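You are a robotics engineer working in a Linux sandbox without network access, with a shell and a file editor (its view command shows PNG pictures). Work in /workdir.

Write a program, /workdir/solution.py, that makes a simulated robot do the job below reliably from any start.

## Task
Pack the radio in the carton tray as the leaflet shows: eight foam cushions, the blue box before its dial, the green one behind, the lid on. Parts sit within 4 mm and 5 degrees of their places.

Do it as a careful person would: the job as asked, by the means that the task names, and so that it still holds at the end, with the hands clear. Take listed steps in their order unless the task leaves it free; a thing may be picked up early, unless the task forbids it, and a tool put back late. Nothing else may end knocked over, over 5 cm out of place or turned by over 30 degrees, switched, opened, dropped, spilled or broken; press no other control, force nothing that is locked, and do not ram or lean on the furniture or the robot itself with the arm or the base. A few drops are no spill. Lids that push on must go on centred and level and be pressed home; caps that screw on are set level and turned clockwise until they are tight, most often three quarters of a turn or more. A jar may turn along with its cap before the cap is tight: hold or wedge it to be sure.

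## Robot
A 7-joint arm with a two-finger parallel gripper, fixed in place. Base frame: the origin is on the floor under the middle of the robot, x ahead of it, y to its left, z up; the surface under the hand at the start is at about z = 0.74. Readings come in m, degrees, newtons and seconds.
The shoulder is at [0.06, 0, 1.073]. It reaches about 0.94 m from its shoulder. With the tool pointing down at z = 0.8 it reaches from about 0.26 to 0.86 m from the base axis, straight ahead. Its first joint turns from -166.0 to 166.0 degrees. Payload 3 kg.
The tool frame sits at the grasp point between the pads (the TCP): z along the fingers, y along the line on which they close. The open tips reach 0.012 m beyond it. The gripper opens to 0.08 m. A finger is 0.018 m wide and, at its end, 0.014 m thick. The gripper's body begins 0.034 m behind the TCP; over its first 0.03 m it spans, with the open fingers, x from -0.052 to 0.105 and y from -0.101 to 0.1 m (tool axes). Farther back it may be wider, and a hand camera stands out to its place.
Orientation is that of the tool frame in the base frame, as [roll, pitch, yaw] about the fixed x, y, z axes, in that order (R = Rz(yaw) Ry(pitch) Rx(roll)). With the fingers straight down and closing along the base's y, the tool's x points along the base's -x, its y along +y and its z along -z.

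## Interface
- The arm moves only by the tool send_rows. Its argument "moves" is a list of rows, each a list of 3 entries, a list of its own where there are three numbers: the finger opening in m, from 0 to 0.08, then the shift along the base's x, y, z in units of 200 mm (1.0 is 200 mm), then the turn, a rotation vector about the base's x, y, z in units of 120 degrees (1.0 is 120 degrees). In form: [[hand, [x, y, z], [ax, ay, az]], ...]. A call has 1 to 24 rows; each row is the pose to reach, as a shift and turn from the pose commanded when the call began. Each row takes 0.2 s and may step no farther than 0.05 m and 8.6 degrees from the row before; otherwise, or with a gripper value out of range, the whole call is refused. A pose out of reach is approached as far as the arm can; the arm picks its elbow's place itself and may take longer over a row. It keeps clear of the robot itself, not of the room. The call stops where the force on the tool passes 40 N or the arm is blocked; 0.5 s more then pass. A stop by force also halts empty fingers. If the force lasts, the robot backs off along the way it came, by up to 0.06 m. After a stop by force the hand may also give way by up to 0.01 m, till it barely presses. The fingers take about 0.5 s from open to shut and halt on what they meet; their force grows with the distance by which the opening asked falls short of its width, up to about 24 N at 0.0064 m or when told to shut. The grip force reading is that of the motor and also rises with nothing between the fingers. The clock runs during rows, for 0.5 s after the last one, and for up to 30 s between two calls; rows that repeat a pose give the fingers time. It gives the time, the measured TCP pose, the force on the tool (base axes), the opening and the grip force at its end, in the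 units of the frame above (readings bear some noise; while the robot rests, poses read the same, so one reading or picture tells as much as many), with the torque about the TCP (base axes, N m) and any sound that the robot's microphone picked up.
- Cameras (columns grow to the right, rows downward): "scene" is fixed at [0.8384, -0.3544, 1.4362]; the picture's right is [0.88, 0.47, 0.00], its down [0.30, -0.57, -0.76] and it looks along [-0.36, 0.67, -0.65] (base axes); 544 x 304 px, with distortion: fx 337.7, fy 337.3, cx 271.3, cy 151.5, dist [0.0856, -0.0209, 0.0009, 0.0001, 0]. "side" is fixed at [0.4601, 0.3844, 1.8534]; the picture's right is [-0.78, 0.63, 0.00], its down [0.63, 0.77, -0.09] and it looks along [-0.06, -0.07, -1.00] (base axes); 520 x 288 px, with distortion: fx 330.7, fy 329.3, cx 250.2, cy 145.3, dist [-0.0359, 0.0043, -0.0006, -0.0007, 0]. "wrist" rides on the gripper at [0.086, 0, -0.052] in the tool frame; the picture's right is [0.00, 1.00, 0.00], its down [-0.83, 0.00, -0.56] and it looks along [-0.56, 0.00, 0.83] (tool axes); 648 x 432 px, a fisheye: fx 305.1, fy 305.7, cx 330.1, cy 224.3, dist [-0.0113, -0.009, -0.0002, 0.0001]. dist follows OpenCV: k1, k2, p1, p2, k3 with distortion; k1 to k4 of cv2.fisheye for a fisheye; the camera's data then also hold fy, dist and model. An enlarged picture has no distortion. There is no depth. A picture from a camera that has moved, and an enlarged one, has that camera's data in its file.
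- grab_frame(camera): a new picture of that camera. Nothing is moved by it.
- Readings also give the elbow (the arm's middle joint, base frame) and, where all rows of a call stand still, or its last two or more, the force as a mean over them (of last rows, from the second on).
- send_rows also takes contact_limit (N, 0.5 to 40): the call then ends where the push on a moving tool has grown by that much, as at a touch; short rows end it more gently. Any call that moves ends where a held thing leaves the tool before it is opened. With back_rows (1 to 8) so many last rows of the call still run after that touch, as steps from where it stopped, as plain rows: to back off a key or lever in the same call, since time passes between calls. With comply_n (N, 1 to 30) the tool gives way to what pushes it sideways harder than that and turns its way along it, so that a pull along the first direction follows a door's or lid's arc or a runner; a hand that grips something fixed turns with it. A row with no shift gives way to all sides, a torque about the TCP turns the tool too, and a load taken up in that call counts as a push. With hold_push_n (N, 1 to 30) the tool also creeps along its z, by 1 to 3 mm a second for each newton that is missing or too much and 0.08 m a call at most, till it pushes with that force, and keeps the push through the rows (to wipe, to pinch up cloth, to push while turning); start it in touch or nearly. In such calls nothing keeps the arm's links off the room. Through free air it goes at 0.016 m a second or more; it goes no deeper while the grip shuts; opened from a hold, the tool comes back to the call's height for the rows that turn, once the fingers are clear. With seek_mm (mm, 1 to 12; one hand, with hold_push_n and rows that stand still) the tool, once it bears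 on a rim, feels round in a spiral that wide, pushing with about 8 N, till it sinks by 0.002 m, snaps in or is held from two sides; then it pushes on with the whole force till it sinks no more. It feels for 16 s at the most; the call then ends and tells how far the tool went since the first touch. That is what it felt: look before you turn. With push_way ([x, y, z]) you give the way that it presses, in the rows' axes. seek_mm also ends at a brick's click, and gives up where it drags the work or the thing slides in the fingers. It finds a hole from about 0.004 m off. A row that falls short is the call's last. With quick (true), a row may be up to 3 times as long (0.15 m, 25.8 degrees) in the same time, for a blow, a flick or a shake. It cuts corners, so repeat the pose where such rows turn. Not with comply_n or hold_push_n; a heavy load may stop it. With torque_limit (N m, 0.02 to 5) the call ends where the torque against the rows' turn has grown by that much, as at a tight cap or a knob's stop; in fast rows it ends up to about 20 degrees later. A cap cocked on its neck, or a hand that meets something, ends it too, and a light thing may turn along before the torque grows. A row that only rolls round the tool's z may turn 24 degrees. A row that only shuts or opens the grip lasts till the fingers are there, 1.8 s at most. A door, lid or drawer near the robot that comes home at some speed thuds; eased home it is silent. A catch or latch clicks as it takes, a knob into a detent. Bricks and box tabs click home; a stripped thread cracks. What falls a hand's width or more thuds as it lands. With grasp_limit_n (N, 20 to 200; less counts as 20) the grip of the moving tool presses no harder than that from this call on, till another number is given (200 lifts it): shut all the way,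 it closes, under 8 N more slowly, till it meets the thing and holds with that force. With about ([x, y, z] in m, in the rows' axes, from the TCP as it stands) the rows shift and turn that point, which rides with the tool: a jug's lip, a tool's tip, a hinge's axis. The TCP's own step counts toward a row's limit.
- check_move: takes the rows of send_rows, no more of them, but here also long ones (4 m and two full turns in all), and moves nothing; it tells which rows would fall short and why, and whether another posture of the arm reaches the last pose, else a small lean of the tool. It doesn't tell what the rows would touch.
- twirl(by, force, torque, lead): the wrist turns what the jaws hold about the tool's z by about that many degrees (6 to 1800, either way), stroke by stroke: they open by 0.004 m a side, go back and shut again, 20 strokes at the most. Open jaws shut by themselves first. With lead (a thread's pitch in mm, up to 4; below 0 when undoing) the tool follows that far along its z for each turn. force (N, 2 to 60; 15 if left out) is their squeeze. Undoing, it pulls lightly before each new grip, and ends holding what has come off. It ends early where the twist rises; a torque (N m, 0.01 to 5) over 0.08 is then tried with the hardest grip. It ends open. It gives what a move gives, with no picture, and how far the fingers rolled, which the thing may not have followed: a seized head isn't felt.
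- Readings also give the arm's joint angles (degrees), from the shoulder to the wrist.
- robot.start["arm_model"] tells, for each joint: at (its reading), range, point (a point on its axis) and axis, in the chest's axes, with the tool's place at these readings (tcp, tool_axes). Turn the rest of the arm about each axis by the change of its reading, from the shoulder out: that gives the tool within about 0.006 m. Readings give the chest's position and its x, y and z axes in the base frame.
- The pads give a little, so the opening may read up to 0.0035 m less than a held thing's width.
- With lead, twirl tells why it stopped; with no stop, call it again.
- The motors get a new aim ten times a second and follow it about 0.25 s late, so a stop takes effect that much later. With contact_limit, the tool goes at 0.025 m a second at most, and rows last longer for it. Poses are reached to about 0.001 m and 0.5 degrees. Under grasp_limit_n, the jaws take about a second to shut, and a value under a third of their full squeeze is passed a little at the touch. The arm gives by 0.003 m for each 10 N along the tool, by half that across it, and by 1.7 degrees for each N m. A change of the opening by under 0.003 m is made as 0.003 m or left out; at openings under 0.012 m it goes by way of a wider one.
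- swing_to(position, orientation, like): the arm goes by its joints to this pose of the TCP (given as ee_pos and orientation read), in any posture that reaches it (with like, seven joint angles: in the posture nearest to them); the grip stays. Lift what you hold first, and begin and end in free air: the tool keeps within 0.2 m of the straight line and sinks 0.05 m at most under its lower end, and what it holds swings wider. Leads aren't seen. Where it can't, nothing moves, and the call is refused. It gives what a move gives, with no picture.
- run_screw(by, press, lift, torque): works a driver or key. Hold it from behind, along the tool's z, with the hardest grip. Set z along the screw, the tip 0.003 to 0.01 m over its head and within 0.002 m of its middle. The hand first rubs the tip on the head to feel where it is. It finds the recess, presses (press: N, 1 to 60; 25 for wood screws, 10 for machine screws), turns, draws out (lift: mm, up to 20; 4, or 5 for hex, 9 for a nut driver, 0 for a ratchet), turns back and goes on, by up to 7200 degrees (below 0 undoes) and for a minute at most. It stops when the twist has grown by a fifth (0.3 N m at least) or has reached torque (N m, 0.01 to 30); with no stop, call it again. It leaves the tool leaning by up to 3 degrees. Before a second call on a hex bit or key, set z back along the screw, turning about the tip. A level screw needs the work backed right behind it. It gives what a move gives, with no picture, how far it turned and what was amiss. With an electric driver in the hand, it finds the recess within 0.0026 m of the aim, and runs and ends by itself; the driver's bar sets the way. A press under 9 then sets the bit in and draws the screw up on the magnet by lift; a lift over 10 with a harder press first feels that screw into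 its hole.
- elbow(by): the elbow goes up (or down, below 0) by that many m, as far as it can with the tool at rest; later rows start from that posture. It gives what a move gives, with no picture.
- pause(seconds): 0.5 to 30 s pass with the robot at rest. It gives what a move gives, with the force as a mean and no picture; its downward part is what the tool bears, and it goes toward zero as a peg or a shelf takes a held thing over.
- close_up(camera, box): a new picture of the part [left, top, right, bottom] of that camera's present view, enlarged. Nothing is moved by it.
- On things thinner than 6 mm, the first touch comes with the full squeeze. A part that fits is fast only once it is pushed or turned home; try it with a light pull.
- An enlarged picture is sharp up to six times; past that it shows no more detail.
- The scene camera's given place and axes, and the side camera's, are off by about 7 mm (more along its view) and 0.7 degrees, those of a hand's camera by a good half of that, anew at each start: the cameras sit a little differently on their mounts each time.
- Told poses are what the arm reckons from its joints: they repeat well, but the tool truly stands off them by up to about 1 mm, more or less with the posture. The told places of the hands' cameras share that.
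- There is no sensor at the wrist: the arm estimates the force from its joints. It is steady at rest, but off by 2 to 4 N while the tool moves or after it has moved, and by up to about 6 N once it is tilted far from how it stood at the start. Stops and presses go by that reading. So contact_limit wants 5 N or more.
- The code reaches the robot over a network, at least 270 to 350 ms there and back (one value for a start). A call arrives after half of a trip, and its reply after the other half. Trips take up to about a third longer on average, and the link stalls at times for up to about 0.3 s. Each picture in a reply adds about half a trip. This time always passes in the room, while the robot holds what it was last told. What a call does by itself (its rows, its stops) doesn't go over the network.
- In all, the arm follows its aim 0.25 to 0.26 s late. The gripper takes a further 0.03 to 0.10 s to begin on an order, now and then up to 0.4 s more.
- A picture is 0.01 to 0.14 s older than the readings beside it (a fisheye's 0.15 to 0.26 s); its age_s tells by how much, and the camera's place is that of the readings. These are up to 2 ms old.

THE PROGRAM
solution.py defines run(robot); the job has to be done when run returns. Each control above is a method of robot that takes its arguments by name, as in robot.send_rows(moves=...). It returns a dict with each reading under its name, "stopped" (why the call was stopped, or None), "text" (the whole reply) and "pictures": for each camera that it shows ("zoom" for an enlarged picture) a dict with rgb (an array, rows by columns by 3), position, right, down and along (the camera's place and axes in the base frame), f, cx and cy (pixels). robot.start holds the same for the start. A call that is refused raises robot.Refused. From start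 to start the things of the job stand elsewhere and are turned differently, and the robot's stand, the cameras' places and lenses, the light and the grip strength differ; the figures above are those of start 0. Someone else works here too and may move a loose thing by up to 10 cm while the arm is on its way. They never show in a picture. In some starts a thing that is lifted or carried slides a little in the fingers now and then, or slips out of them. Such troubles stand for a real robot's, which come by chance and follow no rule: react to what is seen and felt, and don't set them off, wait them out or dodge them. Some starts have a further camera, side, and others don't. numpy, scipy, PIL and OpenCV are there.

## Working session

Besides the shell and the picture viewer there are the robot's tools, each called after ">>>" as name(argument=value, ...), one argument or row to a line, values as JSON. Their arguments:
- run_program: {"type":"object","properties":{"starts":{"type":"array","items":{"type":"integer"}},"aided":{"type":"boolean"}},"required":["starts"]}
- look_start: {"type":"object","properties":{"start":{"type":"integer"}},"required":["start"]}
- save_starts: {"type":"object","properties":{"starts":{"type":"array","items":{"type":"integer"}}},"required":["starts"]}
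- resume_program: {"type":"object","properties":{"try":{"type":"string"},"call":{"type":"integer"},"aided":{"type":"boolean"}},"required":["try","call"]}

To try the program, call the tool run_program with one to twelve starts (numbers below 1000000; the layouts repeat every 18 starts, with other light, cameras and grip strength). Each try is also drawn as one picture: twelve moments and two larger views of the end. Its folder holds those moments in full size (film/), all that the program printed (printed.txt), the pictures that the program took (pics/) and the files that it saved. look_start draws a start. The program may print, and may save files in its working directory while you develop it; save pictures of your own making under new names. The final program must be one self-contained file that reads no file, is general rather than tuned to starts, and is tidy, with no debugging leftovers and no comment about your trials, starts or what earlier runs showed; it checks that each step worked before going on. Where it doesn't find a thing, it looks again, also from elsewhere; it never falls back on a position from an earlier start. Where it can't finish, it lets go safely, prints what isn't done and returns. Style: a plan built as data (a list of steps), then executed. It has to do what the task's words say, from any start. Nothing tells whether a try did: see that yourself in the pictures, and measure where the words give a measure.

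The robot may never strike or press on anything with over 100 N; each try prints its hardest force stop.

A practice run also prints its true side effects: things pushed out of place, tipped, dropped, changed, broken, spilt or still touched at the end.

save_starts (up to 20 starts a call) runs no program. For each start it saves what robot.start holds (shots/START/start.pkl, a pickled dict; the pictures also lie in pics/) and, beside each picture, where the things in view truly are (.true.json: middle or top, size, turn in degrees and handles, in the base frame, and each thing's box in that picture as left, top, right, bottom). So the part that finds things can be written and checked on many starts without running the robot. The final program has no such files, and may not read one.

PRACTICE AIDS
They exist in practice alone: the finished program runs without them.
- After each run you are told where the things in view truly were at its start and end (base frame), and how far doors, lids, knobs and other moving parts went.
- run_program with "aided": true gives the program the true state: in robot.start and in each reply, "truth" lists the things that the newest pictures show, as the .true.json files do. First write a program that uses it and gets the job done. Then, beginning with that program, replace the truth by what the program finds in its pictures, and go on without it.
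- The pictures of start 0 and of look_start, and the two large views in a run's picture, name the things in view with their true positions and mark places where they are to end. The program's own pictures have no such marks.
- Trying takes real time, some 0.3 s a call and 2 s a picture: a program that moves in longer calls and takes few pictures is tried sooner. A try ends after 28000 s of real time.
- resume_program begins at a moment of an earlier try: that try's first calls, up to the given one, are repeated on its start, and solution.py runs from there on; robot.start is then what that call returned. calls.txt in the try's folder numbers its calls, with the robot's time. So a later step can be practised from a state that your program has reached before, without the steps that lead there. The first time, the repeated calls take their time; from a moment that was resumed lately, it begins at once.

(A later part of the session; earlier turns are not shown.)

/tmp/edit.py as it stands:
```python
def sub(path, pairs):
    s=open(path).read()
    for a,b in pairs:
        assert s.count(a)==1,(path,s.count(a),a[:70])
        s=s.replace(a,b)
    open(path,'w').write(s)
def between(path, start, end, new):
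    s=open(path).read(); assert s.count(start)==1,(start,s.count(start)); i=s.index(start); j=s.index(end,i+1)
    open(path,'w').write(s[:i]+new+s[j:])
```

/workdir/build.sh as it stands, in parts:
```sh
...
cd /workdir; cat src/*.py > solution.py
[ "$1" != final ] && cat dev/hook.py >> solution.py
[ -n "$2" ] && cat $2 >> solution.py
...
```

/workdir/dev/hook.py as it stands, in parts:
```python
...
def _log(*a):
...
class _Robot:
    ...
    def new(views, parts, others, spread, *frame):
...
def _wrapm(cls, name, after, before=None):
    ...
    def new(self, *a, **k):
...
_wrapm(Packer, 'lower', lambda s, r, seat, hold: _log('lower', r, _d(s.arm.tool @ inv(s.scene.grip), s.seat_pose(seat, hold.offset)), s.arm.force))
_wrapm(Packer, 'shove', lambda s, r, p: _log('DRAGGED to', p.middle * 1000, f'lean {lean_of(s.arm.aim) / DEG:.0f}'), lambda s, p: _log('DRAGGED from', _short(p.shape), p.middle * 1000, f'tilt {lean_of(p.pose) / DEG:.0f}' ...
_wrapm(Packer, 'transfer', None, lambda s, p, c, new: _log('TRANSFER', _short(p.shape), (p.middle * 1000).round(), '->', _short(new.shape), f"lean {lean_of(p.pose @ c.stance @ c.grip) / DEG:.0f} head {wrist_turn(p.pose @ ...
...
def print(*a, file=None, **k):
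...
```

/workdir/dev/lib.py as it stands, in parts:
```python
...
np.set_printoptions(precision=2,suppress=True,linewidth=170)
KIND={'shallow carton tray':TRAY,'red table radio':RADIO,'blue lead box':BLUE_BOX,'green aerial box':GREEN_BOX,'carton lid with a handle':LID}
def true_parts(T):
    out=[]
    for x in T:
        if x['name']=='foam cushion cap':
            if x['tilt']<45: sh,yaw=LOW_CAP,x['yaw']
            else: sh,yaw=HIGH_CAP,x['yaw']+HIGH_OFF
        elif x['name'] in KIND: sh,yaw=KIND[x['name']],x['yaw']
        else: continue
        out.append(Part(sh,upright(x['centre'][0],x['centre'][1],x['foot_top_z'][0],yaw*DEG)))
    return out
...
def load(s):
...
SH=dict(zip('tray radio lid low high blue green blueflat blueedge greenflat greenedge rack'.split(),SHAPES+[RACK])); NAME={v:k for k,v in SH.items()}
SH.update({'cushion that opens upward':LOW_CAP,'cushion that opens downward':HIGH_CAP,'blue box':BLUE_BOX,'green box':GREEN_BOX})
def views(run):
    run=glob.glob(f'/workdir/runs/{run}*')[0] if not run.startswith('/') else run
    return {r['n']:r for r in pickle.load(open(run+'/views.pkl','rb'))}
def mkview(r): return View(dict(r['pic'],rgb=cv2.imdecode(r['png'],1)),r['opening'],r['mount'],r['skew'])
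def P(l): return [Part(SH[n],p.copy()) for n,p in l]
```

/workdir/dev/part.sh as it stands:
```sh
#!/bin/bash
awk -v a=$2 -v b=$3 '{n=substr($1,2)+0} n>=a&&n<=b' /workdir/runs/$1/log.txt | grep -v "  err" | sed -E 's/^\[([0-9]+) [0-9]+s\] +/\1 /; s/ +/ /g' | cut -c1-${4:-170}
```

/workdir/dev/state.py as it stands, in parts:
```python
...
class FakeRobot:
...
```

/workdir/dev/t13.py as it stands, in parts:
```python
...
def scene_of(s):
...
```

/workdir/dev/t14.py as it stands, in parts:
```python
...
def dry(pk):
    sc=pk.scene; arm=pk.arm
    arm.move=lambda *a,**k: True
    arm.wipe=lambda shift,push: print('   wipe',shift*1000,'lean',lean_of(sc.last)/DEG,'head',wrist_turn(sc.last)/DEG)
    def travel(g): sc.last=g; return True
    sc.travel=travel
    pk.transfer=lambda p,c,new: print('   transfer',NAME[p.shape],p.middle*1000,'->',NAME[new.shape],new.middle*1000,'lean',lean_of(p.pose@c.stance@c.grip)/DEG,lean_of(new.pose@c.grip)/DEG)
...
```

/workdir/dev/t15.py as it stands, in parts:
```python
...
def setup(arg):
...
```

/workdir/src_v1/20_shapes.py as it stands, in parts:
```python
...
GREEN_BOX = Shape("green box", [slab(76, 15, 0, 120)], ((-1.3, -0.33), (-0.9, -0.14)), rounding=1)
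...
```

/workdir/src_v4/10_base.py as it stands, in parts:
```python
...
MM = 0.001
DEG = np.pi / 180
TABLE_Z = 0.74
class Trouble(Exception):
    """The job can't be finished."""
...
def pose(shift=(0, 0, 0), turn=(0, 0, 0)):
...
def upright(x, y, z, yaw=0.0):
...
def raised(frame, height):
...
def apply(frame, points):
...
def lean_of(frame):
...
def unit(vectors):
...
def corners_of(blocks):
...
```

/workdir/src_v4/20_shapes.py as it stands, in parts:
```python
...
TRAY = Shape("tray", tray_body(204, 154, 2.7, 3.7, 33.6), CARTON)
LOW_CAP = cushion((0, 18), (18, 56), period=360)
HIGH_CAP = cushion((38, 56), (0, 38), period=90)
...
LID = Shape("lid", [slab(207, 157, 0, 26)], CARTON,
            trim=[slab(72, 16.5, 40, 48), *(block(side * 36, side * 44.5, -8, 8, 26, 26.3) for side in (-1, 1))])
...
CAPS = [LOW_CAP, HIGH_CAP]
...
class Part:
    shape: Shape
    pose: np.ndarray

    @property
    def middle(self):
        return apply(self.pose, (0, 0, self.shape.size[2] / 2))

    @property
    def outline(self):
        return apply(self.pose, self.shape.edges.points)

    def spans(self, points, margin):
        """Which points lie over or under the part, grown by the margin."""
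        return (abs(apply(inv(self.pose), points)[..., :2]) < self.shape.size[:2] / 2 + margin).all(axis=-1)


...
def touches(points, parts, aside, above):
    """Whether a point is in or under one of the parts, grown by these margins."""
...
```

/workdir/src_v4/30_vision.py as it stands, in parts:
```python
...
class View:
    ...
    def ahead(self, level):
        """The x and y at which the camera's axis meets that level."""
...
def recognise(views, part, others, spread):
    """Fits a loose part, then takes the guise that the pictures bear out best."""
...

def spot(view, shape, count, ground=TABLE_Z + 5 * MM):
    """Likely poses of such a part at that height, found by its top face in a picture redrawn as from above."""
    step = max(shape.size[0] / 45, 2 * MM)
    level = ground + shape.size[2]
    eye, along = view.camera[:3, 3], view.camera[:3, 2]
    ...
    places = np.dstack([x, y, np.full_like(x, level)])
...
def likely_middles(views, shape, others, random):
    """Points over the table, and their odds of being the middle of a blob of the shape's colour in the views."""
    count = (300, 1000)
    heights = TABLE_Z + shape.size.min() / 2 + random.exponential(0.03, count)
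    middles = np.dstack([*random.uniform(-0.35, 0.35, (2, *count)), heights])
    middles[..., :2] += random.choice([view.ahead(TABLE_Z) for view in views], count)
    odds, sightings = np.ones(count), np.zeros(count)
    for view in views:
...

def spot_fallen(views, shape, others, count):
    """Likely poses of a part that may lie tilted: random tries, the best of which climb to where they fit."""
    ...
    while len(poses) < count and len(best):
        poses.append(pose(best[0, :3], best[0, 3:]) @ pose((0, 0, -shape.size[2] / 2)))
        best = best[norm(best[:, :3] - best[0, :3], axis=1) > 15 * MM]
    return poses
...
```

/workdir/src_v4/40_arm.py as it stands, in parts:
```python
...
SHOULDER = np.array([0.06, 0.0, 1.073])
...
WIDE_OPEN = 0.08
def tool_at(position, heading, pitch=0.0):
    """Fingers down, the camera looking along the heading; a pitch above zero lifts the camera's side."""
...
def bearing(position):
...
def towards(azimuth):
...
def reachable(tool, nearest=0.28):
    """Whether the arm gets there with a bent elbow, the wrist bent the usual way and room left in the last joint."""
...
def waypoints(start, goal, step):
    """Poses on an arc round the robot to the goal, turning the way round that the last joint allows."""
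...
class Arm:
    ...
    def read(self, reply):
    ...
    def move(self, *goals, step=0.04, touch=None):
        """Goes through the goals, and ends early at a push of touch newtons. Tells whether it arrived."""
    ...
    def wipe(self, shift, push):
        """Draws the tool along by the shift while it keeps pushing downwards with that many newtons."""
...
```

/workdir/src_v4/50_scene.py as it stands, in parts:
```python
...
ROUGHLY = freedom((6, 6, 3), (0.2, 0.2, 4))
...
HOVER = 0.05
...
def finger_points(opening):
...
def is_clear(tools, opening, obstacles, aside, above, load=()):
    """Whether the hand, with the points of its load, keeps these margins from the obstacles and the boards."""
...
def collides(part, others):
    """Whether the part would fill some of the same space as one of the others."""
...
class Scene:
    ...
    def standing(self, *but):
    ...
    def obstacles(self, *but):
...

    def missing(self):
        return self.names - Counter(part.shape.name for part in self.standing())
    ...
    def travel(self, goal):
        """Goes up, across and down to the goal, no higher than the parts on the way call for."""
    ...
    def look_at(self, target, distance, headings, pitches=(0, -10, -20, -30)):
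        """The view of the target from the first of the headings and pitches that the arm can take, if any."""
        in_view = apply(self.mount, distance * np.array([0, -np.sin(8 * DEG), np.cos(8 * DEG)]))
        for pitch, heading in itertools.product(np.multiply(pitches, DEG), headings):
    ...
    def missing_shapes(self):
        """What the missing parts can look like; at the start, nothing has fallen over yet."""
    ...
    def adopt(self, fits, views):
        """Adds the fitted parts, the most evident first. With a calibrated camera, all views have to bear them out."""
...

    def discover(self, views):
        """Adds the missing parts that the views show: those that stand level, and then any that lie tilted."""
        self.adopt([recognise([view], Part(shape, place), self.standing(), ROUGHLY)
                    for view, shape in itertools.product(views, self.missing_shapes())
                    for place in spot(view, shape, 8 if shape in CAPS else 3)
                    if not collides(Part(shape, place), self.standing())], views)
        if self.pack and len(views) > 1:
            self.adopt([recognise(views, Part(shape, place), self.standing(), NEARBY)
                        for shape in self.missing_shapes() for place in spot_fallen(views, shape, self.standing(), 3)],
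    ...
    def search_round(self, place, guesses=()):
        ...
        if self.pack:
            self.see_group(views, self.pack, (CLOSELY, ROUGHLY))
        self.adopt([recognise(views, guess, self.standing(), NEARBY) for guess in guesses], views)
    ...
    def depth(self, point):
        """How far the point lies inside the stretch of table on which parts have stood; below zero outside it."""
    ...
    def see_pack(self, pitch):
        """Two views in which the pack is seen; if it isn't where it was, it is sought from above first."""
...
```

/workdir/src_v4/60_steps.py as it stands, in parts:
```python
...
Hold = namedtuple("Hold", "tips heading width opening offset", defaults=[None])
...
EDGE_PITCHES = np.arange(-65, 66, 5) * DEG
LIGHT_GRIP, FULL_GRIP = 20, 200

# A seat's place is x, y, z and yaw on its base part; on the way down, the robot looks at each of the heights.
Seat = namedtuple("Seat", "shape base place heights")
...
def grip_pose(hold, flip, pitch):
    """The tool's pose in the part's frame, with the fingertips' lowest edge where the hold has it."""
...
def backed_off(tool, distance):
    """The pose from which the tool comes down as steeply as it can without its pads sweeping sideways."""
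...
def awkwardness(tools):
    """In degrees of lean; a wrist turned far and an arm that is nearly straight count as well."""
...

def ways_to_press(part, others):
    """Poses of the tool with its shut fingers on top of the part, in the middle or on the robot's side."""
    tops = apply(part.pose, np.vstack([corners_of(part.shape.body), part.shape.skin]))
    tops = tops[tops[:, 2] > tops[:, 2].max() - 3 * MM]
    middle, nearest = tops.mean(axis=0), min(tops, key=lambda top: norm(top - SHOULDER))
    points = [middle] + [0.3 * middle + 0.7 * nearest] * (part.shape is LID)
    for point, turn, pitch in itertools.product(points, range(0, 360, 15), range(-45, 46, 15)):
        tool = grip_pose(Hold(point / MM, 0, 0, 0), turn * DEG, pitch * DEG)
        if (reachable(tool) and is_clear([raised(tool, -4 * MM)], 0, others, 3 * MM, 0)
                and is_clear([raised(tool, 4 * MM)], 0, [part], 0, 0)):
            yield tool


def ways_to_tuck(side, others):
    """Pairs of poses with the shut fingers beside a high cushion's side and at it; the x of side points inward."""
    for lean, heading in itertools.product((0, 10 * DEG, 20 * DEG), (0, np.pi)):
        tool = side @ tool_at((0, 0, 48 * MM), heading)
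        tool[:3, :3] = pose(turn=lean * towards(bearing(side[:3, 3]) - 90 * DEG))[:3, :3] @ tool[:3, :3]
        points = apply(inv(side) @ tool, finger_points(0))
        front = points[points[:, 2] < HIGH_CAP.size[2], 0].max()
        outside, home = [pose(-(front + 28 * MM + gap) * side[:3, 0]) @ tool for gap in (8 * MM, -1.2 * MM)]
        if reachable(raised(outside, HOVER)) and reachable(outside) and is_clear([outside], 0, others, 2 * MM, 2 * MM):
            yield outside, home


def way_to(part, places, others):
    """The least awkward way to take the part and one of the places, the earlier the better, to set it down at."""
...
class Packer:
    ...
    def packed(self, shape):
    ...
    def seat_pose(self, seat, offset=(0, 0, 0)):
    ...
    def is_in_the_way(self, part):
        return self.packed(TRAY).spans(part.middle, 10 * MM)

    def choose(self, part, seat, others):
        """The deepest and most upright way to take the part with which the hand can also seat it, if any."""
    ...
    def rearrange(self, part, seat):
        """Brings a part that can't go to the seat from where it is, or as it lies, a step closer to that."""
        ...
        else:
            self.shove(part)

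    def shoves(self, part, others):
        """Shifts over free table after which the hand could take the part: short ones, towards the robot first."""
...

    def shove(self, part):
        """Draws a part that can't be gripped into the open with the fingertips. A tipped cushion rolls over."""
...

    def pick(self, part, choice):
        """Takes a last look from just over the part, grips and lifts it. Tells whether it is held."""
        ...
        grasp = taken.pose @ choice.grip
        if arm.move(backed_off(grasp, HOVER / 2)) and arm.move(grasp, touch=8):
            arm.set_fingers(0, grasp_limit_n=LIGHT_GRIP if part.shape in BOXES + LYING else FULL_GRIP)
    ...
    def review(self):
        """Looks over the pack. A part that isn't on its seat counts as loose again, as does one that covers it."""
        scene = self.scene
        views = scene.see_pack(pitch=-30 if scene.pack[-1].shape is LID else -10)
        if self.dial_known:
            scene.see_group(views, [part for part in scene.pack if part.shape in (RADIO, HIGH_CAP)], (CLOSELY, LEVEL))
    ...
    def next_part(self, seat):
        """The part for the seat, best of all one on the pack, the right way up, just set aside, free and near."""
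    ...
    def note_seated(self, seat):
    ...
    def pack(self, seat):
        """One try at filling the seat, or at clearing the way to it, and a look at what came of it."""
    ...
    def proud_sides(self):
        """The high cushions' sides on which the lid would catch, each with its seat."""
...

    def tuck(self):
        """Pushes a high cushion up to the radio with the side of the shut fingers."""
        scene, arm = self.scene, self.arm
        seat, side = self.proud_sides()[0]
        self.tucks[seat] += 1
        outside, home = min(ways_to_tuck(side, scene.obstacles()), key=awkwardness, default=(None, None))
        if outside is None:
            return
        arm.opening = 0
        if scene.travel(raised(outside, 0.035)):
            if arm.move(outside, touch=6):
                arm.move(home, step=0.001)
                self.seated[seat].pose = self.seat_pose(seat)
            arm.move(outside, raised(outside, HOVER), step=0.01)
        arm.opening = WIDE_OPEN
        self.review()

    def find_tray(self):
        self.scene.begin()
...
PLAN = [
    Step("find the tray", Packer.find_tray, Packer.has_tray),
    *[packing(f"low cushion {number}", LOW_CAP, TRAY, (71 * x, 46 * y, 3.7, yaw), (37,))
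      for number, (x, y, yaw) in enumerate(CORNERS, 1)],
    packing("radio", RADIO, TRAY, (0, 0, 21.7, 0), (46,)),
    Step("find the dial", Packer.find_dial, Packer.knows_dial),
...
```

```bash
cd /workdir/dev && cat state.py; cat > mkcases.py <<'E'
# collects the three views of every search_round, with what was known then and the parts that were not
from lib import *
import os
KN={'shallow carton tray':'tray','red table radio':'radio','blue lead box':'blue box','green aerial box':'green box','carton lid with a handle':'lid','foam cushion cap':'cushion'}
C=pickle.load(open('cases.pkl','rb')) if os.path.exists('cases.pkl') else {}
for run in sys.argv[1:]:
  for d in sorted(glob.glob(f'/workdir/runs/{run}*')):
    try: R=views(d)
    except Exception: continue
    for n,r in R.items():
        for f in r['fits']:
            if f['who']=='see_group' and len(f['views'])==3 and f['views'][0]==n:
                st=P(f['found'])+P(f['others']); T={}
                for m in f['views']:
                    for x in R[m]['truth']:
                        if x['name'] in KN: T[x['name'],tuple(np.round(x['centre'],2))]=x
                un=[x for x in T.values() if x['centre'][2]>0.7 and not any(p.shape.name==KN[x['name']] and norm(p.middle-x['centre'])<0.026 for p in st)]
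                un=[x for i,x in enumerate(un) if all(norm(np.subtract(x['centre'],y['centre']))>0.01 for y in un[:i])]
                if un: C[os.path.basename(d),n]=dict(views=[{k:v for k,v in R[m].items() if k not in('fits','truth')} for m in f['views']],pack=f['found'],loose=f['others'],want=[(KN[x['name']],np.array(x['centre']),x['tilt']) for x in un])
pickle.dump(C,open('cases.pkl','wb')); print(len(C))
E
python mkcases.py 022 024 028 029 031 033 034
cat > t17.py <<'E'
from state import *
C=pickle.load(open('cases.pkl','rb')); keys=list(C); sel=sys.argv[1:]
if sel and sel[0] in ('even','odd'): keys=keys[sel[0]=='odd'::2]
elif sel: keys=[k for k in keys if any(s in f'{k[0]}:{k[1]}' for s in sel)]
ok=0;tt=time.time()
for k in keys:
    c=C[k]; pk=Packer(FakeRobot(),[TRAY]+[seat.shape for step in PLAN for seat in step.arguments]); sc=pk.scene
    sc.pack=P(c['pack']); sc.loose=P(c['loose']); V=[mkview(r) for r in c['views']]; n=len(sc.loose); t=time.time()
    miss=sc.missing(); sc.discover(V); new=sc.loose[n:]
    want=[w for w in c['want'] if w[0] in miss]
    hit=[any(p.shape.name==w[0] and norm(p.middle-w[1])<0.02 for p in new) for w in want]
    false=[p for p in new if not any(norm(p.middle-w[1])<0.02 for w in want)]
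    good=sum(hit)>=min(sum(miss.values()),len(want)) and not false; ok+=good
    if not good or sel and sel[0] not in('even','odd'): print(k,'OK' if good else 'BAD',[(w[0][:4],(w[1]*1000).round().astype(int).tolist(),w[2],h) for w,h in zip(want,hit)],'false',[(NAME[p.shape],(p.middle*1000).round().astype(int).tolist()) for p in false],f'{time.time()-t:.0f}s',flush=True)
print(ok,'of',len(keys),f'{time.time()-tt:.0f}s')
E
export OMP_NUM_THREADS=1 OPENBLAS_NUM_THREADS=1; (python t17.py even > /tmp/e.txt 2>&1 & python t17.py odd > /tmp/o.txt 2>&1; wait); cat /tmp/e.txt /tmp/o.txt | cut -c1-220
```

```text
from lib import *
class FakeRobot:
    Refused=Exception
    def __init__(s): s.start=pickle.load(open('/workdir/shots/0/start.pkl','rb'))
def restore(path):
    st=pickle.load(open(path,'rb'))
    pk=Packer(FakeRobot(),[TRAY]+[seat.shape for step in PLAN for seat in step.arguments]); sc=pk.scene
    sc.mount,sc.skew,sc.loose,sc.pack,sc.racks=st['mount'],st['skew'],P(st['loose']),P(st['pack']),{SH[k]:Part(RACK,v) for k,v in st['racks'].items()} if isinstance(st['racks'],dict) else dict(enumerate(P(st['racks']))); vars(sc.arm).update(st['arm'])
    sc.places=P(st.get('vacated',[])); pk.dial_known=st.get('dial',False); pk.seated={PLAN[n].arguments[0]:sc.pack[i] for n,i in st['seated']}
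    return pk
41
('034_start53', 142) BAD [('cush', [639, 422, 778], 160, False)] false [] 22s
20 of 21 228s
('034_start54', 65) BAD [('cush', [532, 331, 880], 90, False)] false [] 24s
19 of 20 195s
```

```bash
cd /workdir/dev && python - <<'E'
import pickle,numpy as np
C=pickle.load(open('cases.pkl','rb'))
for k,c in C.items():
    odd=[(w[0][:4],(w[1]*1000).round().astype(int).tolist(),w[2]) for w in c['want'] if w[1][2]>0.79 or min(abs(w[2]-a) for a in (0,90,180))>4]
    if odd: print(k,len(c['pack']),odd)
E
cd ..; dev/part.sh 034_start54 218 270 170 | grep -v -E "is_seated"; dev/part.sh 034_start53 449 480 150 | grep -v is_seated
```

```text
('029_start28', 66) 8 [('cush', [559, 415, 842], 90)]
('031_start46', 58) 7 [('gree', [823, -25, 811], 0)]
('034_start49', 58) 7 [('gree', [625, 295, 800], 0)]
('034_start50', 67) 6 [('blue', [647, 66, 811], 0)]
('034_start50', 75) 6 [('blue', [648, 67, 811], 0)]
('034_start52', 111) 11 [('cush', [615, 367, 880], 90)]
('034_start52', 173) 7 [('cush', [658, 565, 765], 125), ('gree', [590, 324, 804], 0)]
('034_start52', 180) 7 [('cush', [658, 565, 765], 125), ('gree', [590, 324, 804], 0)]
('034_start52', 187) 7 [('gree', [590, 324, 804], 0)]
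('034_start52', 221) 8 [('cush', [658, 565, 765], 125)]
('034_start53', 20) 1 [('cush', [462, 644, 773], 83)]
('034_start53', 74) 7 [('gree', [681, 130, 811], 3)]
('034_start53', 127) 12 [('cush', [639, 422, 778], 160), ('lid', [675, 406, 798], 19)]
('034_start53', 142) 11 [('cush', [639, 422, 778], 160)]
('034_start54', 65) 8 [('cush', [532, 331, 880], 90)]
218 STOP MEDDLE the held thing left the tool [552.1 304.5 936.8] F [0.5, 0.0, 0.1] w 0.068
226 v65+66+67 see_group trayx8 0.71/1466 moved [ 0.1 0.3 -0.3][ 0.1 0. -0. ] vs [-1.6 0.4 -0.5] yaw 0.7 tilt 0.1/0
226 v65+66+67 search_round highx1 0.21/323 moved [11.2 -2.1 -4.3][-0.6 -0.9 -2.5] vs [ 15.1 -14.2 -42.6] yaw -5.9 tilt 1.1/90
226 v65+66+67 adopt highx1 0.12/216 moved [-4.5 11.2 12.7][ 0.1 -1.1 -1.5] vs [ 46.7 -67.5 14.3] yaw 11.9 tilt 1.2/0
226 v65+66+67 adopt highx1 0.08/194 moved [-1. 6.8 5.9][-0.9 -0.5 -9.6] vs [ 50. -63.3 7.7] yaw 3.7 tilt 1.1/0
226 v65+66+67 adopt highx1 0.13/233 moved [-2.8 -0.8 3.9][ 0.9 -0.9 -0.7] vs [ 56.2 -61.5 3. ] yaw 12.7 tilt 1.3/0
226 v65+66+67 adopt highx1 0.13/233 moved [-2.5 -0.4 3.5][ 1.1 -0.8 -0.3] vs [ 56.4 -61.3 2.8] yaw 12.4 tilt 1.4/0
226 v65+66+67 adopt highx1 0.81/390 moved [ 0. 0. -0.][ 0. -0. 0.] vs [-1.2 0.2 -0.1] yaw 8.4 tilt 0.6/90
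226 discover 5 [('high', [190, 619, 781], 0), ('high', [531, 331, 880], 1)] missing {}
226 NEAR [552. 302. 911.] [('shallo', [509, 380, 757], 0), ('foam c', [455, 315, 772], 0), ('foam c', [546, 305, 772], 0), ('foam c', [532, 331, 880], 90), ('red ta', [50
230 v68+69 see_group trayx8 0.78/1043 moved [-0. -0.3 -0.1][-0.1 -0.1 0. ] vs [-1.3 0.4 -0.3] yaw 0.7 tilt 0.1/0
230 v68+69 see_group radiox1 0.72/180 moved [ 0. -0.1 -0.3][-0.1 0.1 -0.1] vs [-0.8 0.1 -0.4] yaw -0.5 tilt 0.1/0
230 STEP 11 high cushion 1
234 v70+71 inspect highx1 0.76/288 moved [-0.7 -0.2 -0.2][-0.3 0.9 -0.2] vs [-1.1 -0. -0.3] yaw 8.3 tilt 0.7/90
234 v70+71 inspect highx1 0.75/282 moved [ 0.2 0.3 -0. ][-0.2 0.1 0.2] vs [-1.2 0. -0.3] yaw 8.4 tilt 0.2/90
234 CHOOSE high (-70.1, -45.1, 52, 0) ((2, 0, 41), 'head 15 pitch 0')
237 v72 pick highx1 0.82/102 moved [ 0.2 -0.1 0.1][ 0.1 -0. -0.1] vs [-1.1 0.2 -0.2] yaw 8.3 tilt 0.1/90
240 fingers 0 -> 25.1 F [1.5 1. 0.7]
244 v73 see_held highx1 0.76/104 moved [0.3 0.1 0.1][-0. -0.8 0.1] 
244 v73 see_group trayx8 0.80/297 moved [-0.2 0.2 0.2][0.1 0. 0. ] vs [-1.7 0.2 0. ] yaw 0.7 tilt 0.1/0
246 lower True [ 0.5 -0.4 0.1][-0.1 -0.2 -0.1] [0.3 0.3 1. ]
257 v74+75 see_group trayx9 0.77/1323 moved [ 0. 0.1 -0. ][-0.1 0.1 -0.1] vs [-1.6 0.2 -0.2] yaw 0.6 tilt 0.1/0
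257 v74+75 see_group radiox2 0.76/471 moved [ 0. 0.1 -0. ][-0.1 0.1 -0. ] vs [-1.2 -0. -0.1] yaw 0.4 tilt 0.1/0
257 STEP 12 high cushion 2
261 v76+77 inspect highx1 0.76/319 moved [-2.7 -1. -3.2][-0.2 0. -0.5] vs [-0.6 -0.2 -0.3] yaw -11.7 tilt 0.3/90
261 v76+77 inspect highx1 0.76/319 moved [-0. 0.1 -0. ][-0.1 -0. 0. ] vs [-0.6 -0.2 -0.3] yaw -11.7 tilt 0.1/90
261 CHOOSE high (70.1, -45.1, 52, 90) ((0, 2, 41), 'head -65 pitch 0')
263 v78 pick highx1 0.83/123 moved [ 0.2 -0.3 0.2][-0. 0. 0.1] vs [-0.6 0.1 -0.1] yaw -11.6 tilt 0.1/90
266 fingers 0 -> 25.1 F [3.4 2.6 2.2]
270 v79 see_held highx1 0.67/115 moved [-1.8 0.6 -0.4][ 0.2 0.5 -0.2] 
270 v79 see_group trayx9 0.87/140 moved [-0.1 -0.2 0.7][ 0.1 0. -0.1] vs [-1.6 0.1 0.5] yaw 0.6 tilt 0.1/0
449 STOP MEDDLE the held thing left the tool [638.2 411.1 928.8] F [-1.0, -0.6, -1.1] w 0.0281
457 v127+128+129 see_group trayx12 0.56/2040 moved [-0.2 -0.5 0.1][-0.2 -0.1 0.1] vs [ 0. 2.6 -0.1] yaw 0.0 tilt 0.2/0
457 v127+128+129 search_round lidx1 0.01/450 moved [ 5.3 3. -7.3][2.9 4. 0.1] vs [-163.5 84.6 65.9] yaw 9.0 tilt 4.9/19
457 discover 0 [] missing {'lid': 1}
470 v130+131+132+133+134+135 adopt lidx1 0.64/756 moved [ 0. -0. 0.][ 0. -0. -0.] vs [-0.2 0.5 -0.9] yaw 0.2 tilt 19.2/19
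470 discover 1 [('lid', [671, 408, 787], 19)] missing {}
470 NEAR [638. 411. 900.] [('foam c', [582, 434, 772], 0), ('foam c', [596, 524, 772], 90), ('foam c', [639, 422, 778], 160), ('foam c', [595, 524, 84
475 v136+137 see_group trayx12 0.64/1621 moved [ 0.2 0.6 -0.1][-0.2 0.1 -0.2] vs [-0.1 2. -0.3] yaw -0.1 tilt 0.2/0
475 v136+137 see_group radiox5 0.58/1052 moved [0.2 0.4 0.2][-0.3 0.1 -0.2] vs [-0.6 0.8 0.1] yaw -0.3 tilt 0.3/0
475 SEATED False high (-70.1, 45.1, 52, 270)
479 SEATED False high (-70.1, 45.1, 52, 270)
479 STEP 20 high cushion 4
```

```bash
cd /workdir && python - <<'E'
import sys; sys.path.insert(0,'/tmp')
from edit import *
sub('src/20_shapes.py', [("""    @property
    def outline(self):""","""    @property
    def top(self):
        return apply(self.pose, corners_of(self.shape.body))[:, 2].max()

    @property
    def outline(self):""")])
sub('src/30_vision.py', [("""    \"\"\"Points over the table, and their odds of being the middle of a blob of the shape's colour in the views.\"\"\"
    count = (300, 1000)
    heights = TABLE_Z + shape.size.min() / 2 + random.exponential(0.03, count)
    middles = np.dstack([*random.uniform(-0.35, 0.35, (2, *count)), heights])
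    middles[..., :2] += random.choice([view.ahead(TABLE_Z) for view in views], count)
""","""    \"\"\"Points over the table and the others, and their odds of being the middle of a blob of the shape's colour.\"\"\"
    count = (300, 1000)
    middles = np.dstack([*random.uniform(-0.35, 0.35, (2, *count)), np.full(count, TABLE_Z)])
    middles[..., :2] += random.choice([view.ahead(TABLE_Z) for view in views], count)
    for part in sorted(others, key=lambda part: part.top):
        middles[part.spans(middles, 0) & (random.random(count) < 0.5), 2] = part.top
    middles[..., 2] += shape.size.min() / 2 + random.exponential(0.025, count)
"""),
("""        poses.append(pose(best[0, :3], best[0, 3:]) @ pose((0, 0, -shape.size[2] / 2)))
""","""        poses.append(pose(best[0, :3], best[0, 3:]) @ pose((0, 0, -shape.size[2] / 2)))
""")])
sub('src/50_scene.py', [("""    def discover(self, views):
        \"\"\"Adds the missing parts that the views show: those that stand level, and then any that lie tilted.\"\"\"
        self.adopt([recognise([view], Part(shape, place), self.standing(), ROUGHLY)
                    for view, shape in itertools.product(views, self.missing_shapes())
                    for place in spot(view, shape, 8 if shape in CAPS else 3)
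                    if not collides(Part(shape, place), self.standing())], views)
        if self.pack and len(views) > 1:
""","""    def discover_level(self, views, ground, allowed=lambda part: True):
        \"\"\"Adds the missing parts that the views show standing level at that height.\"\"\"
        guesses = [(view, Part(shape, place)) for view, shape in itertools.product(views, self.missing_shapes())
                   for place in spot(view, shape, 8 if shape in CAPS else 3, ground)]
        self.adopt([recognise([view], guess, self.standing(), ROUGHLY) for view, guess in guesses
                    if allowed(guess) and not collides(guess, self.standing())], views)

    def discover(self, views):
        \"\"\"Adds the missing parts that the views show: level on the table, level on the pack, and lying tilted.\"\"\"
        self.discover_level(views, TABLE_Z + 5 * MM)
        for top in sorted({round(part.top, 2) for part in self.pack}, reverse=True):
            self.discover_level(views, top, self.is_on_pack)
        if self.pack and len(views) > 1:
"""),
("""    def missing(self):""","""    def is_on_pack(self, part):
        return self.pack[0].spans(part.middle, 10 * MM)

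    def missing(self):""")])
sub('src/30_vision.py', [("def spot(view, shape, count, ground=TABLE_Z + 5 * MM):","def spot(view, shape, count, ground):")])
sub('src/60_steps.py', [("""        return self.packed(TRAY).spans(part.middle, 10 * MM)
""","""        \"\"\"Whether the loose part lies on the pack, or is the lid and lies aslant on something.\"\"\"
        return self.scene.is_on_pack(part) or part.shape is LID and lean_of(part.pose) > 6 * DEG
""")])
E
cd dev; cat > t18.py <<'E'
# success rate of the random search alone over seeds
from state import *
import lib
C=pickle.load(open('cases.pkl','rb')); rng0=np.random.default_rng
H=[('029_start28',66),('034_start52',111),('034_start54',65),('034_start52',173),('034_start52',180),('034_start52',221),('034_start53',20),('034_start53',127),('034_start53',74),('034_start49',58)]
for k in H[int(sys.argv[1])::2]:
    c=C[k]; V=[mkview(r) for r in c['views']]; st=P(c['pack'])+P(c['loose']); w=c['want'][-1 if k[1]==127 else 0]
    shapes={'cushion':CAPS,'lid':[LID],'green box':[GREEN_BOX]}[w[0]]; out=[]; t=time.time()
    for seed in range(5):
        np.random.default_rng=lambda s=0: rng0(seed)
        out.append(''.join('Y' if any(norm(Part(sh,p).middle-w[1])<0.016 for p in spot_fallen(V,sh,st,3)) else '.' for sh in shapes))
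    print(k,w[0],w[2],out,f'{time.time()-t:.0f}s',flush=True)
E
export OMP_NUM_THREADS=1 OPENBLAS_NUM_THREADS=1; (python t18.py 0 > /tmp/e.txt 2>&1 & python t18.py 1 > /tmp/o.txt 2>&1; wait); cat /tmp/e.txt /tmp/o.txt | cut -c1-220
```

```text
('029_start28', 66) cushion 90 ['YY', 'YY', 'YY', 'YY', 'YY'] 72s
('034_start54', 65) cushion 90 ['YY', 'YY', 'YY', 'YY', 'YY'] 74s
('034_start52', 180) cushion 125 ['YY', 'YY', 'YY', 'YY', 'YY'] 69s
('034_start53', 20) cushion 83 ['YY', 'YY', 'YY', 'YY', 'YY'] 75s
('034_start53', 74) green box 3 ['.', '.', '.', '.', '.'] 36s
('034_start52', 111) cushion 90 ['YY', 'YY', 'YY', 'YY', 'YY'] 70s
('034_start52', 173) cushion 90 ['YY', 'YY', 'YY', 'YY', 'YY'] 69s
('034_start52', 221) cushion 125 ['YY', 'YY', 'YY', 'YY', 'YY'] 69s
('034_start53', 127) lid 19 ['.', 'Y', '.', '.', 'Y'] 35s
('034_start49', 58) green box 0 ['Y', 'Y', 'Y', 'Y', 'Y'] 35s
```

```bash
cd /workdir && python - <<'E'
import sys; sys.path.insert(0,'/tmp')
from edit import *
F='src/60_steps.py'
between(F,"def ways_to_press(part, others):","def way_to(part, places, others):",'''def ways_to_press(part, others):
    """Poses of the tool with its shut fingers on top of the part, towards the corner that is nearest to the robot."""
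    corner = min(apply(part.pose, corners_of(part.shape.body)), key=lambda corner: norm(corner - SHOULDER))
    point = corner + 0.3 * (apply(part.pose, (0, 0, part.shape.size[2])) - corner)
    for turn, pitch in itertools.product(range(0, 360, 15), range(-45, 46, 15)):
        tool = grip_pose(Hold(point / MM, 0, 0, 0), turn * DEG, pitch * DEG)
        if (reachable(tool) and is_clear([raised(tool, -4 * MM)], 0, others, 3 * MM, 0)
                and is_clear([raised(tool, 4 * MM)], 0, [part], 0, 0)):
            yield tool


def ways_to_push(part, way, depth, obstacles, turns=(0, 180)):
    """Poses of the tool with its shut fingers a gap behind the part, their tips at most that deep under its top."""
    height = max(part.top - depth, part.outline[:, 2].min() + 4 * MM) + 12 * MM
    for lean, turn in itertools.product((0, 10 * DEG, 20 * DEG, 30 * DEG), turns):
        tool = tool_at((*part.middle[:2], height), np.arctan2(way[1], way[0]) + turn * DEG)
        tool[:3, :3] = pose(turn=lean * towards(bearing(part.middle) - 90 * DEG))[:3, :3] @ tool[:3, :3]
        fingers = apply(tool, finger_points(0))
        overlap = np.max(fingers[fingers[:, 2] < part.top] @ way) - np.min(part.outline @ way)
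        tool = pose(-(overlap + PUSH_GAP) * way) @ tool
        if reachable(raised(tool, HOVER)) and reachable(tool) and is_clear([tool], 0, obstacles, 2 * MM, 2 * MM):
            yield tool


''')
between(F,"    def shove(self, part):","    def pick(self, part, choice):",'''    def drag(self, part, others):
        """Draws a part that is out of reach into the open with the fingertips on its top. Tells if there was a way."""
        tools = sorted(ways_to_press(part, others), key=lambda tool: awkwardness([tool]))
        for shift, tool in itertools.product(self.shoves(part, others), tools):
            end = raised(pose(shift) @ tool, -4 * MM)
            if reachable(end) and is_clear([end], 0, others, 3 * MM, 0):
                self.arm.opening = 0
                if self.scene.travel(raised(tool, 0.025)):
                    self.arm.move(raised(tool, -10 * MM), touch=6)
                    self.arm.wipe(shift, push=7)
                    part.pose = pose(shift) @ part.pose
                self.arm.move(raised(self.arm.aim, HOVER))
                return True
        return False

    def push(self, part, others):
        """Pushes a part into the open from behind; a tipped cushion rolls over. Tells if there was a way."""
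        for shift in self.shoves(part, others):
            tools = ways_to_push(part, unit(shift), 0.036, [part, *others], range(0, 360, 45))
            for tool in sorted(tools, key=lambda tool: awkwardness([tool])):
                end = pose(shift + PUSH_GAP * unit(shift)) @ tool
                if reachable(end) and is_clear(waypoints(tool, end, 0.02), 0, others, 3 * MM, 2 * MM):
                    self.arm.opening = 0
                    if self.scene.travel(raised(tool, HOVER)) and self.arm.move(tool, touch=6):
                        self.arm.move(end, touch=15)
                        part.pose = pose(self.arm.tool[:3, 3] - tool[:3, 3] - PUSH_GAP * unit(shift)) @ part.pose
                    self.arm.move(raised(pose(-PUSH_GAP / 2 * unit(shift)) @ self.arm.aim, HOVER), step=0.02)
                    return True
        return False

''')
between(F,"    def tuck(self):","    def find_tray(self):",'''    def tuck(self):
        """Pushes a high cushion up to the radio with the side of the shut fingers."""
        scene, arm = self.scene, self.arm
        seat, side = self.proud_sides()[0]
        self.tucks[seat] += 1
        tools = list(ways_to_push(Part(HIGH_CAP, self.seat_pose(seat)), side[:3, 0], 0.02, scene.obstacles()))
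        if not tools:
            return
        outside = min(tools, key=lambda tool: awkwardness([tool]))
        arm.opening = 0
        if scene.travel(raised(outside, 0.035)):
            if arm.move(outside, touch=6):
                arm.move(pose((PUSH_GAP + 1.2 * MM) * side[:3, 0]) @ outside, step=0.001)
                self.seated[seat].pose = self.seat_pose(seat)
            arm.move(outside, raised(outside, HOVER), step=0.01)
        self.review()

''')
sub(F,[("""        else:
            self.shove(part)
""","""        elif not (self.drag if part.shape is LID else self.push)(part, others):
            raise Trouble(f"the {part.shape.name} can't be gripped where it is")
"""),
("LIGHT_GRIP, FULL_GRIP = 20, 200\n","LIGHT_GRIP, FULL_GRIP = 20, 200\nPUSH_GAP = 8 * MM\n"),
("if arm.move(backed_off(grasp, HOVER / 2)) and arm.move(grasp, touch=8):","if arm.move(backed_off(grasp, HOVER - 5 * MM)) and arm.move(grasp, touch=8):"),
])
sub('src/50_scene.py',[("""        in_view = apply(self.mount,""","""        self.arm.opening = self.arm.opening or WIDE_OPEN
        in_view = apply(self.mount,""")])
s=open('dev/hook.py').read()
s=s.replace("_wrapm(Packer, 'shove', lambda s, r, p: _log('DRAGGED to', p.middle * 1000, f'lean {lean_of(s.arm.aim) / DEG:.0f}'), lambda s, p: _log(","for _m in ('drag', 'push'): _wrapm(Packer, _m, lambda s, r, p, o: _log('DRAGGED to', r, p.middle * 1000, f'lean {lean_of(s.arm.aim) / DEG:.0f}'), lambda s, p, o: _log(")
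open('dev/hook.py','w').write(s)
E
awk 'length>120{print FILENAME": "FNR": "length}' src/*.py; cat dev/t16.py; grep -n "STEP" runs/034_start52/log.txt | sed -n 24,28p
```

```text
from t13 import *
for s in range(18):
    pk=scene_of(s); sc=pk.scene; sc.loose=[p for p in sc.loose if p.shape is LID]
    tray=sc.pack[0]; out=['st%d'%len([v for turn,d,p in STATIONS for v in sc.look_at(tray.middle,d,[bearing(tray.middle)+turn*DEG],[p])])]
    for step in PLAN[:-1]:
        if step.arguments: pk.note_seated(step.arguments[0])
    for seat in pk.seated:
        if seat.shape is HIGH_CAP:
            for turn in (0,90):
                w=min(ways_to_tuck(pk.seat_pose(seat)@upright(0,0,0,turn*DEG),sc.obstacles()),key=awkwardness,default=None)
                out.append('X' if w is None else str(round(lean_of(w[0])/DEG)))
    pk.note_seated(PLAN[-1].arguments[0]); sc.loose=[]
    L=[]; sc.travel=lambda g: L.append(g) or True
    middle=np.mean([p.middle for p in sc.pack],axis=0)
    sc.look_round(middle,0.28,yaw_of(tray.pose)+45*DEG,(-30,-20,0,-30))
    print(s,*out,'lid review',[(round(lean_of(t)/DEG),round(wrist_turn(t)/DEG+45),round(norm(wrist_of(t)[0]-SHOULDER),2),round(np.arccos(wrist_of(t)[1]@t[:3,2])/DEG)) for t in L])
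331:[549 1416s] STEP 24 green box
346:[606 1643s] STEP 25 green box
353:[614 1665s] STEP 26 high cushion 1
363:[626 1712s] STEP 27 high cushion 1
377:[683 1939s] STEP 28 high cushion 1
```

```bash
cd /workdir && python - <<'E'
import sys; sys.path.insert(0,'/tmp')
from edit import *
sub('src/50_scene.py',[("""        self.arm.opening = self.arm.opening or WIDE_OPEN
""","")])
sub('src/60_steps.py',[("""        scene = self.scene
        views = scene.see_pack(""","""        scene = self.scene
        self.arm.opening = WIDE_OPEN
        views = scene.see_pack(""")])
sub('dev/t16.py',[("w=min(ways_to_tuck(pk.seat_pose(seat)@upright(0,0,0,turn*DEG),sc.obstacles()),key=awkwardness,default=None)","w=min([[t] for t in ways_to_push(Part(HIGH_CAP,pk.seat_pose(seat)),(pk.seat_pose(seat)@upright(0,0,0,turn*DEG))[:3,0],0.02,sc.obstacles())],key=awkwardness,default=None)")])
sub('dev/t14.py',[("    arm.move=lambda *a,**k: True\n","    def mv(*a,**k):\n        arm.tool=arm.aim=a[-1]\n        if k.get('touch')==15: print('   push to',a[-1][:3,3]*1000,'from',sc.last[:3,3]*1000,'lean',lean_of(a[-1])/DEG)\n        return True\n    arm.move=mv\n")])
E
cd dev; python t16.py | cut -d'l' -f1 | tr '\n' '|'; echo; python t14.py; python t15.py 034_start52:26 2>&1 | cut -c1-250; grep "STEP 20" ../runs/034_start53/log.txt
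```

```text
0 st6 0 0 0 0 0 0 0 0 |1 st6 0 0 0 0 0 0 0 0 |2 st6 0 0 0 0 10 10 0 0 |3 st6 0 0 0 0 0 0 0 10 |4 st6 0 0 0 0 0 10 10 0 |5 st6 0 0 0 0 0 0 0 0 |6 st6 0 0 0 0 0 0 0 0 |7 st6 0 0 0 10 10 0 0 0 |8 st6 0 0 0 0 0 0 0 0 |9 st6 0 0 0 0 0 0 0 0 |10 st6 0 0 0 0 0 0 0 0 |11 st6 0 0 0 0 0 0 0 0 |12 st6 0 0 0 0 0 0 0 0 |13 st6 0 0 0 0 0 0 0 0 |14 st6 0 0 0 0 0 0 0 0 |15 st6 0 0 0 0 0 0 0 0 |16 st6 0 0 0 0 0 10 10 0 |17 st6 0 0 0 0 0 10 0 0 |
start 4
start 7
lid [0.93 0.19 0.76]
   wipe [-97.75 -21.08   0.  ] lean 15.000000000000018 head -29.90547011662025
    took 1.7238008975982666
start 9
lid [0.92 0.19 0.76]
   wipe [-97.74 -21.15   0.  ] lean 15.000000000000018 head -30.158787636208306
    took 1.7167677879333496
start 16
lid [0.9  0.23 0.76]
   wipe [-96.55 -26.04   0.  ] lean 15.000000000000018 head 12.321946929961321
    took 1.6904003620147705
034_start52:26 high cushion 1 [('lid', [897.0, 233.0, 753.0], 0), ('low', [816.0, 385.0, 767.0], 1), ('low', [722.0, 137.0, 776.0], 0), ('high', [657.0, 567.0, 764.0], 54)] tray [0.63 0.37 0.76]
  part high [0.66 0.57 0.76] [ 109.72 -160.12   24.31] None
    the cushion can't be gripped where it is
    took 15.46764588356018
[479 1176s] STEP 20 high cushion 4
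```

```bash
cd /workdir && python - <<'E'
import sys; sys.path.insert(0,'/tmp')
from edit import *
sub('src/60_steps.py',[("""        overlap = np.max(fingers[fingers[:, 2] < part.top] @ way) - np.min(part.outline @ way)
""","""        outline = part.outline[part.outline[:, 2] > fingers[:, 2].min() - 4 * MM]
        overlap = np.max(fingers[fingers[:, 2] < part.top] @ way) - np.min(outline @ way)
"""),
("""        for shift in self.shoves(part, others):
            tools = ways_to_push(part, unit(shift), 0.036, [part, *others], range(0, 360, 45))
""","""        for shift, depth in itertools.product(self.shoves(part, others), (0.036, 0.016)):
            tools = ways_to_push(part, unit(shift), depth, [part, *others], range(0, 360, 45))
""")])
E
cd dev; python t15.py 034_start52:26 2>&1 | cut -c1-250; python - <<'E'
from t15 import *
pk,seat=setup('034_start52:26'); part=pk.next_part(seat); o=pk.scene.obstacles(part)
S=list(pk.shoves(part,o)); print(len(S),[(s*1000).round()[:2].tolist() for s in S[:12]])
E
```

```text
034_start52:26 high cushion 1 [('lid', [897.0, 233.0, 753.0], 0), ('low', [816.0, 385.0, 767.0], 1), ('low', [722.0, 137.0, 776.0], 0), ('high', [657.0, 567.0, 764.0], 54)] tray [0.63 0.37 0.76]
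  part high [0.66 0.57 0.76] [ 109.72 -160.12   24.31] None
    the cushion can't be gripped where it is
    took 15.174983978271484
034_start52:26 high cushion 1 [('lid', [897.0, 233.0, 753.0], 0), ('low', [816.0, 385.0, 767.0], 1), ('low', [722.0, 137.0, 776.0], 0), ('high', [657.0, 567.0, 764.0], 54)] tray [0.63 0.37 0.76]
24 [[-40.0, 1.0], [-70.0, 2.0], [-67.0, 20.0], [-100.0, 3.0], [-96.0, 28.0], [-136.0, -33.0], [-140.0, 4.0], [-134.0, 40.0], [-119.0, 73.0], [-40.0, 1.0], [-38.0, 11.0], [-34.0, 21.0]]
```

```bash
cd /workdir/dev && cat > t19.py <<'E'
# Monte Carlo: a cap lands near its path in any rest pose; is there a plan?
from t14 import *
import io,contextlib
rng=np.random.default_rng(int(sys.argv[1])); res=Counter(); t0=time.time()
tip=Rotation.align_vectors([[0,0,1]],[[-1,-1,1]])[0].as_rotvec()
while time.time()-t0<float(sys.argv[2]):
    s=rng.integers(18); pk=scene_of(s); sc=pk.scene; dry(pk)
    if len(sc.loose)<12: continue
    steps=[st for st in PLAN if st.arguments]; k=rng.choice([0,1,2,3,7,8,9,10])
    for st in steps[:k+1]:
        seat=st.arguments[0]; part=pk.next_part(seat); sc.loose.remove(part)
        if st is not steps[k]: pk.note_seated(seat)
    u=rng.random(); xy=(1-u)*part.middle[:2]+u*pk.seat_pose(seat)[:2,3]+rng.normal(size=2)*0.05
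    kind=rng.choice(['low','high','tip'],p=[.4,.4,.2]); new=Part(LOW_CAP if kind=='low' else HIGH_CAP,upright(*xy,0.745,rng.random()*7))
    if kind=='tip':
        new.pose=new.pose@pose(turn=tip); new.pose[2,3]+=0.745-new.outline[:,2].min()
    if touches(new.outline,sc.standing(),2*MM,0) or sc.is_on_pack(new) or sc.depth(new.middle)<-0.03: continue
    sc.loose.append(new); want=seat
    if (kind=='low')!=(seat.shape is LOW_CAP):   # it is needed for the last seat of its kind
        if seat.shape is LOW_CAP: want=seat
    o=sc.obstacles(new); f=io.StringIO()
    if pk.choose(new,want,o): r='direct'
    else:
        try:
            with contextlib.redirect_stdout(f): pk.rearrange(new,want)
            r=f.getvalue().split()[0]
        except Trouble: r='NONE'
    res[kind,r]+=1
    if r in('NONE','push'): print(r,s,steps[k].name,kind,'r=%.2f'%norm(xy-SHOULDER[:2]),'rel tray',(apply(inv(sc.pack[0].pose),new.middle)*1000).round()[:2],'nearest %.0f'%min(norm(p.middle[:2]-xy)*1000 for p in o),flush=True)
print(sorted(res.items()))
E
export OMP_NUM_THREADS=1 OPENBLAS_NUM_THREADS=1; (python t19.py 0 500 > /tmp/e.txt 2>&1 & python t19.py 1 500 > /tmp/o.txt 2>&1; wait); cat /tmp/e.txt /tmp/o.txt | sed 's/np.str_//g' | cut -c1-330
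```

```text
push 15 high cushion 2 tip r=0.71 rel tray [-210.   58.] nearest 123
push 7 high cushion 3 tip r=0.70 rel tray [-131.  255.] nearest 80
NONE 15 high cushion 3 high r=0.75 rel tray [-70. 110.] nearest 64
push 15 high cushion 4 tip r=0.68 rel tray [-159.  113.] nearest 71
push 2 low cushion 1 tip r=0.61 rel tray [-171.  -99.] nearest 126
push 8 low cushion 3 tip r=0.53 rel tray [182. 169.] nearest 136
push 12 high cushion 3 tip r=0.62 rel tray [-229.  -27.] nearest 141
push 9 high cushion 4 tip r=0.58 rel tray [-92. 173.] nearest 119
push 16 high cushion 4 tip r=0.65 rel tray [-279. -106.] nearest 240
push 6 high cushion 1 tip r=0.67 rel tray [-177.  -99.] nearest 141
push 6 high cushion 4 tip r=0.76 rel tray [-365. -270.] nearest 376
NONE 9 high cushion 1 tip r=0.65 rel tray [ -53. -119.] nearest 55
push 10 high cushion 4 tip r=0.51 rel tray [ 28. 256.] nearest 203
push 16 high cushion 2 tip r=0.65 rel tray [-201.  -97.] nearest 120
push 13 low cushion 3 tip r=0.53 rel tray [-61. 225.] nearest 162
push 6 low cushion 2 tip r=0.46 rel tray [ -13. -169.] nearest 125
push 13 low cushion 2 tip r=0.53 rel tray [-44. 281.] nearest 106
push 8 low cushion 2 tip r=0.52 rel tray [129. 164.] nearest 163
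[((('high'), 'NONE'), 1), ((('high'), 'direct'), 19), ((('high'), 'transfer'), 18), ((('low'), 'direct'), 20), ((('low'), 'transfer'), 7), ((('tip'), 'NONE'), 1), ((('tip'), 'push'), 16)]
NONE 4 high cushion 3 high r=0.78 rel tray [-139.   57.] nearest 69
push 11 low cushion 3 tip r=0.58 rel tray [149. 249.] nearest 137
push 6 low cushion 4 tip r=0.51 rel tray [ -62. -189.] nearest 104
push 7 high cushion 4 tip r=0.63 rel tray [-149.  159.] nearest 157
push 9 high cushion 1 tip r=0.76 rel tray [112. 143.] nearest 111
push 9 high cushion 2 tip r=0.64 rel tray [-27. 176.] nearest 132
push 9 high cushion 3 tip r=0.71 rel tray [ 58. 277.] nearest 126
push 7 low cushion 4 tip r=0.56 rel tray [-222.  177.] nearest 105
push 3 low cushion 1 tip r=0.61 rel tray [  38. -155.] nearest 117
push 15 low cushion 2 tip r=0.71 rel tray [-202.   30.] nearest 70
push 8 low cushion 4 tip r=0.53 rel tray [327. 285.] nearest 116
push 14 high cushion 2 tip r=0.69 rel tray [260.   4.] nearest 103
push 7 high cushion 4 tip r=0.65 rel tray [-164.  291.] nearest 255
[((('high'), 'NONE'), 1), ((('high'), 'direct'), 9), ((('high'), 'transfer'), 11), ((('low'), 'direct'), 17), ((('low'), 'transfer'), 17), ((('tip'), 'push'), 12)]
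```

```bash
cd /workdir && grep -E "STEP|discover" runs/028_start6/log.txt | tail -12 | cut -c1-170; cd dev; python - <<'E'
from t15 import *
for k in ('',):
    try:
        pk,seat=setup('028_start6:'+k)
    except Exception as e: print(e)
E
```

```text
[560 1530s] discover 4 [('high', [299, 692, 777], 0), ('high', [257, 276, 762], 1)] missing {}
[566 1568s] STEP 20 high cushion 2
[579 1596s] discover 3 [('high', [168, 692, 779], 0), ('high', [299, 692, 777], 0)] missing {'cushion': 1}
[592 1645s] discover 3 [('high', [168, 692, 779], 0), ('high', [299, 692, 777], 0)] missing {'cushion': 1}
[609 1704s] discover 3 [('high', [168, 692, 779], 0), ('high', [299, 692, 777], 0)] missing {'cushion': 1}
[620 1754s] discover 3 [('high', [168, 692, 779], 0), ('high', [299, 692, 777], 0)] missing {'cushion': 1}
[626 1801s] STEP 21 high cushion 2
[658 1866s] STEP 22 high cushion 2
[689 1928s] STEP 23 high cushion 2
[719 1988s] STEP 24 high cushion 2
[750 2050s] STEP 25 high cushion 2
[781 2113s] STEP 26 high cushion 2
028_start6: high cushion 2 [('lid', [765.0, 209.0, 765.0], 0), ('high', [168.0, 692.0, 779.0], 0), ('high', [587.0, 135.0, 777.0], 1)] tray [0.46 0.36 0.76]
```

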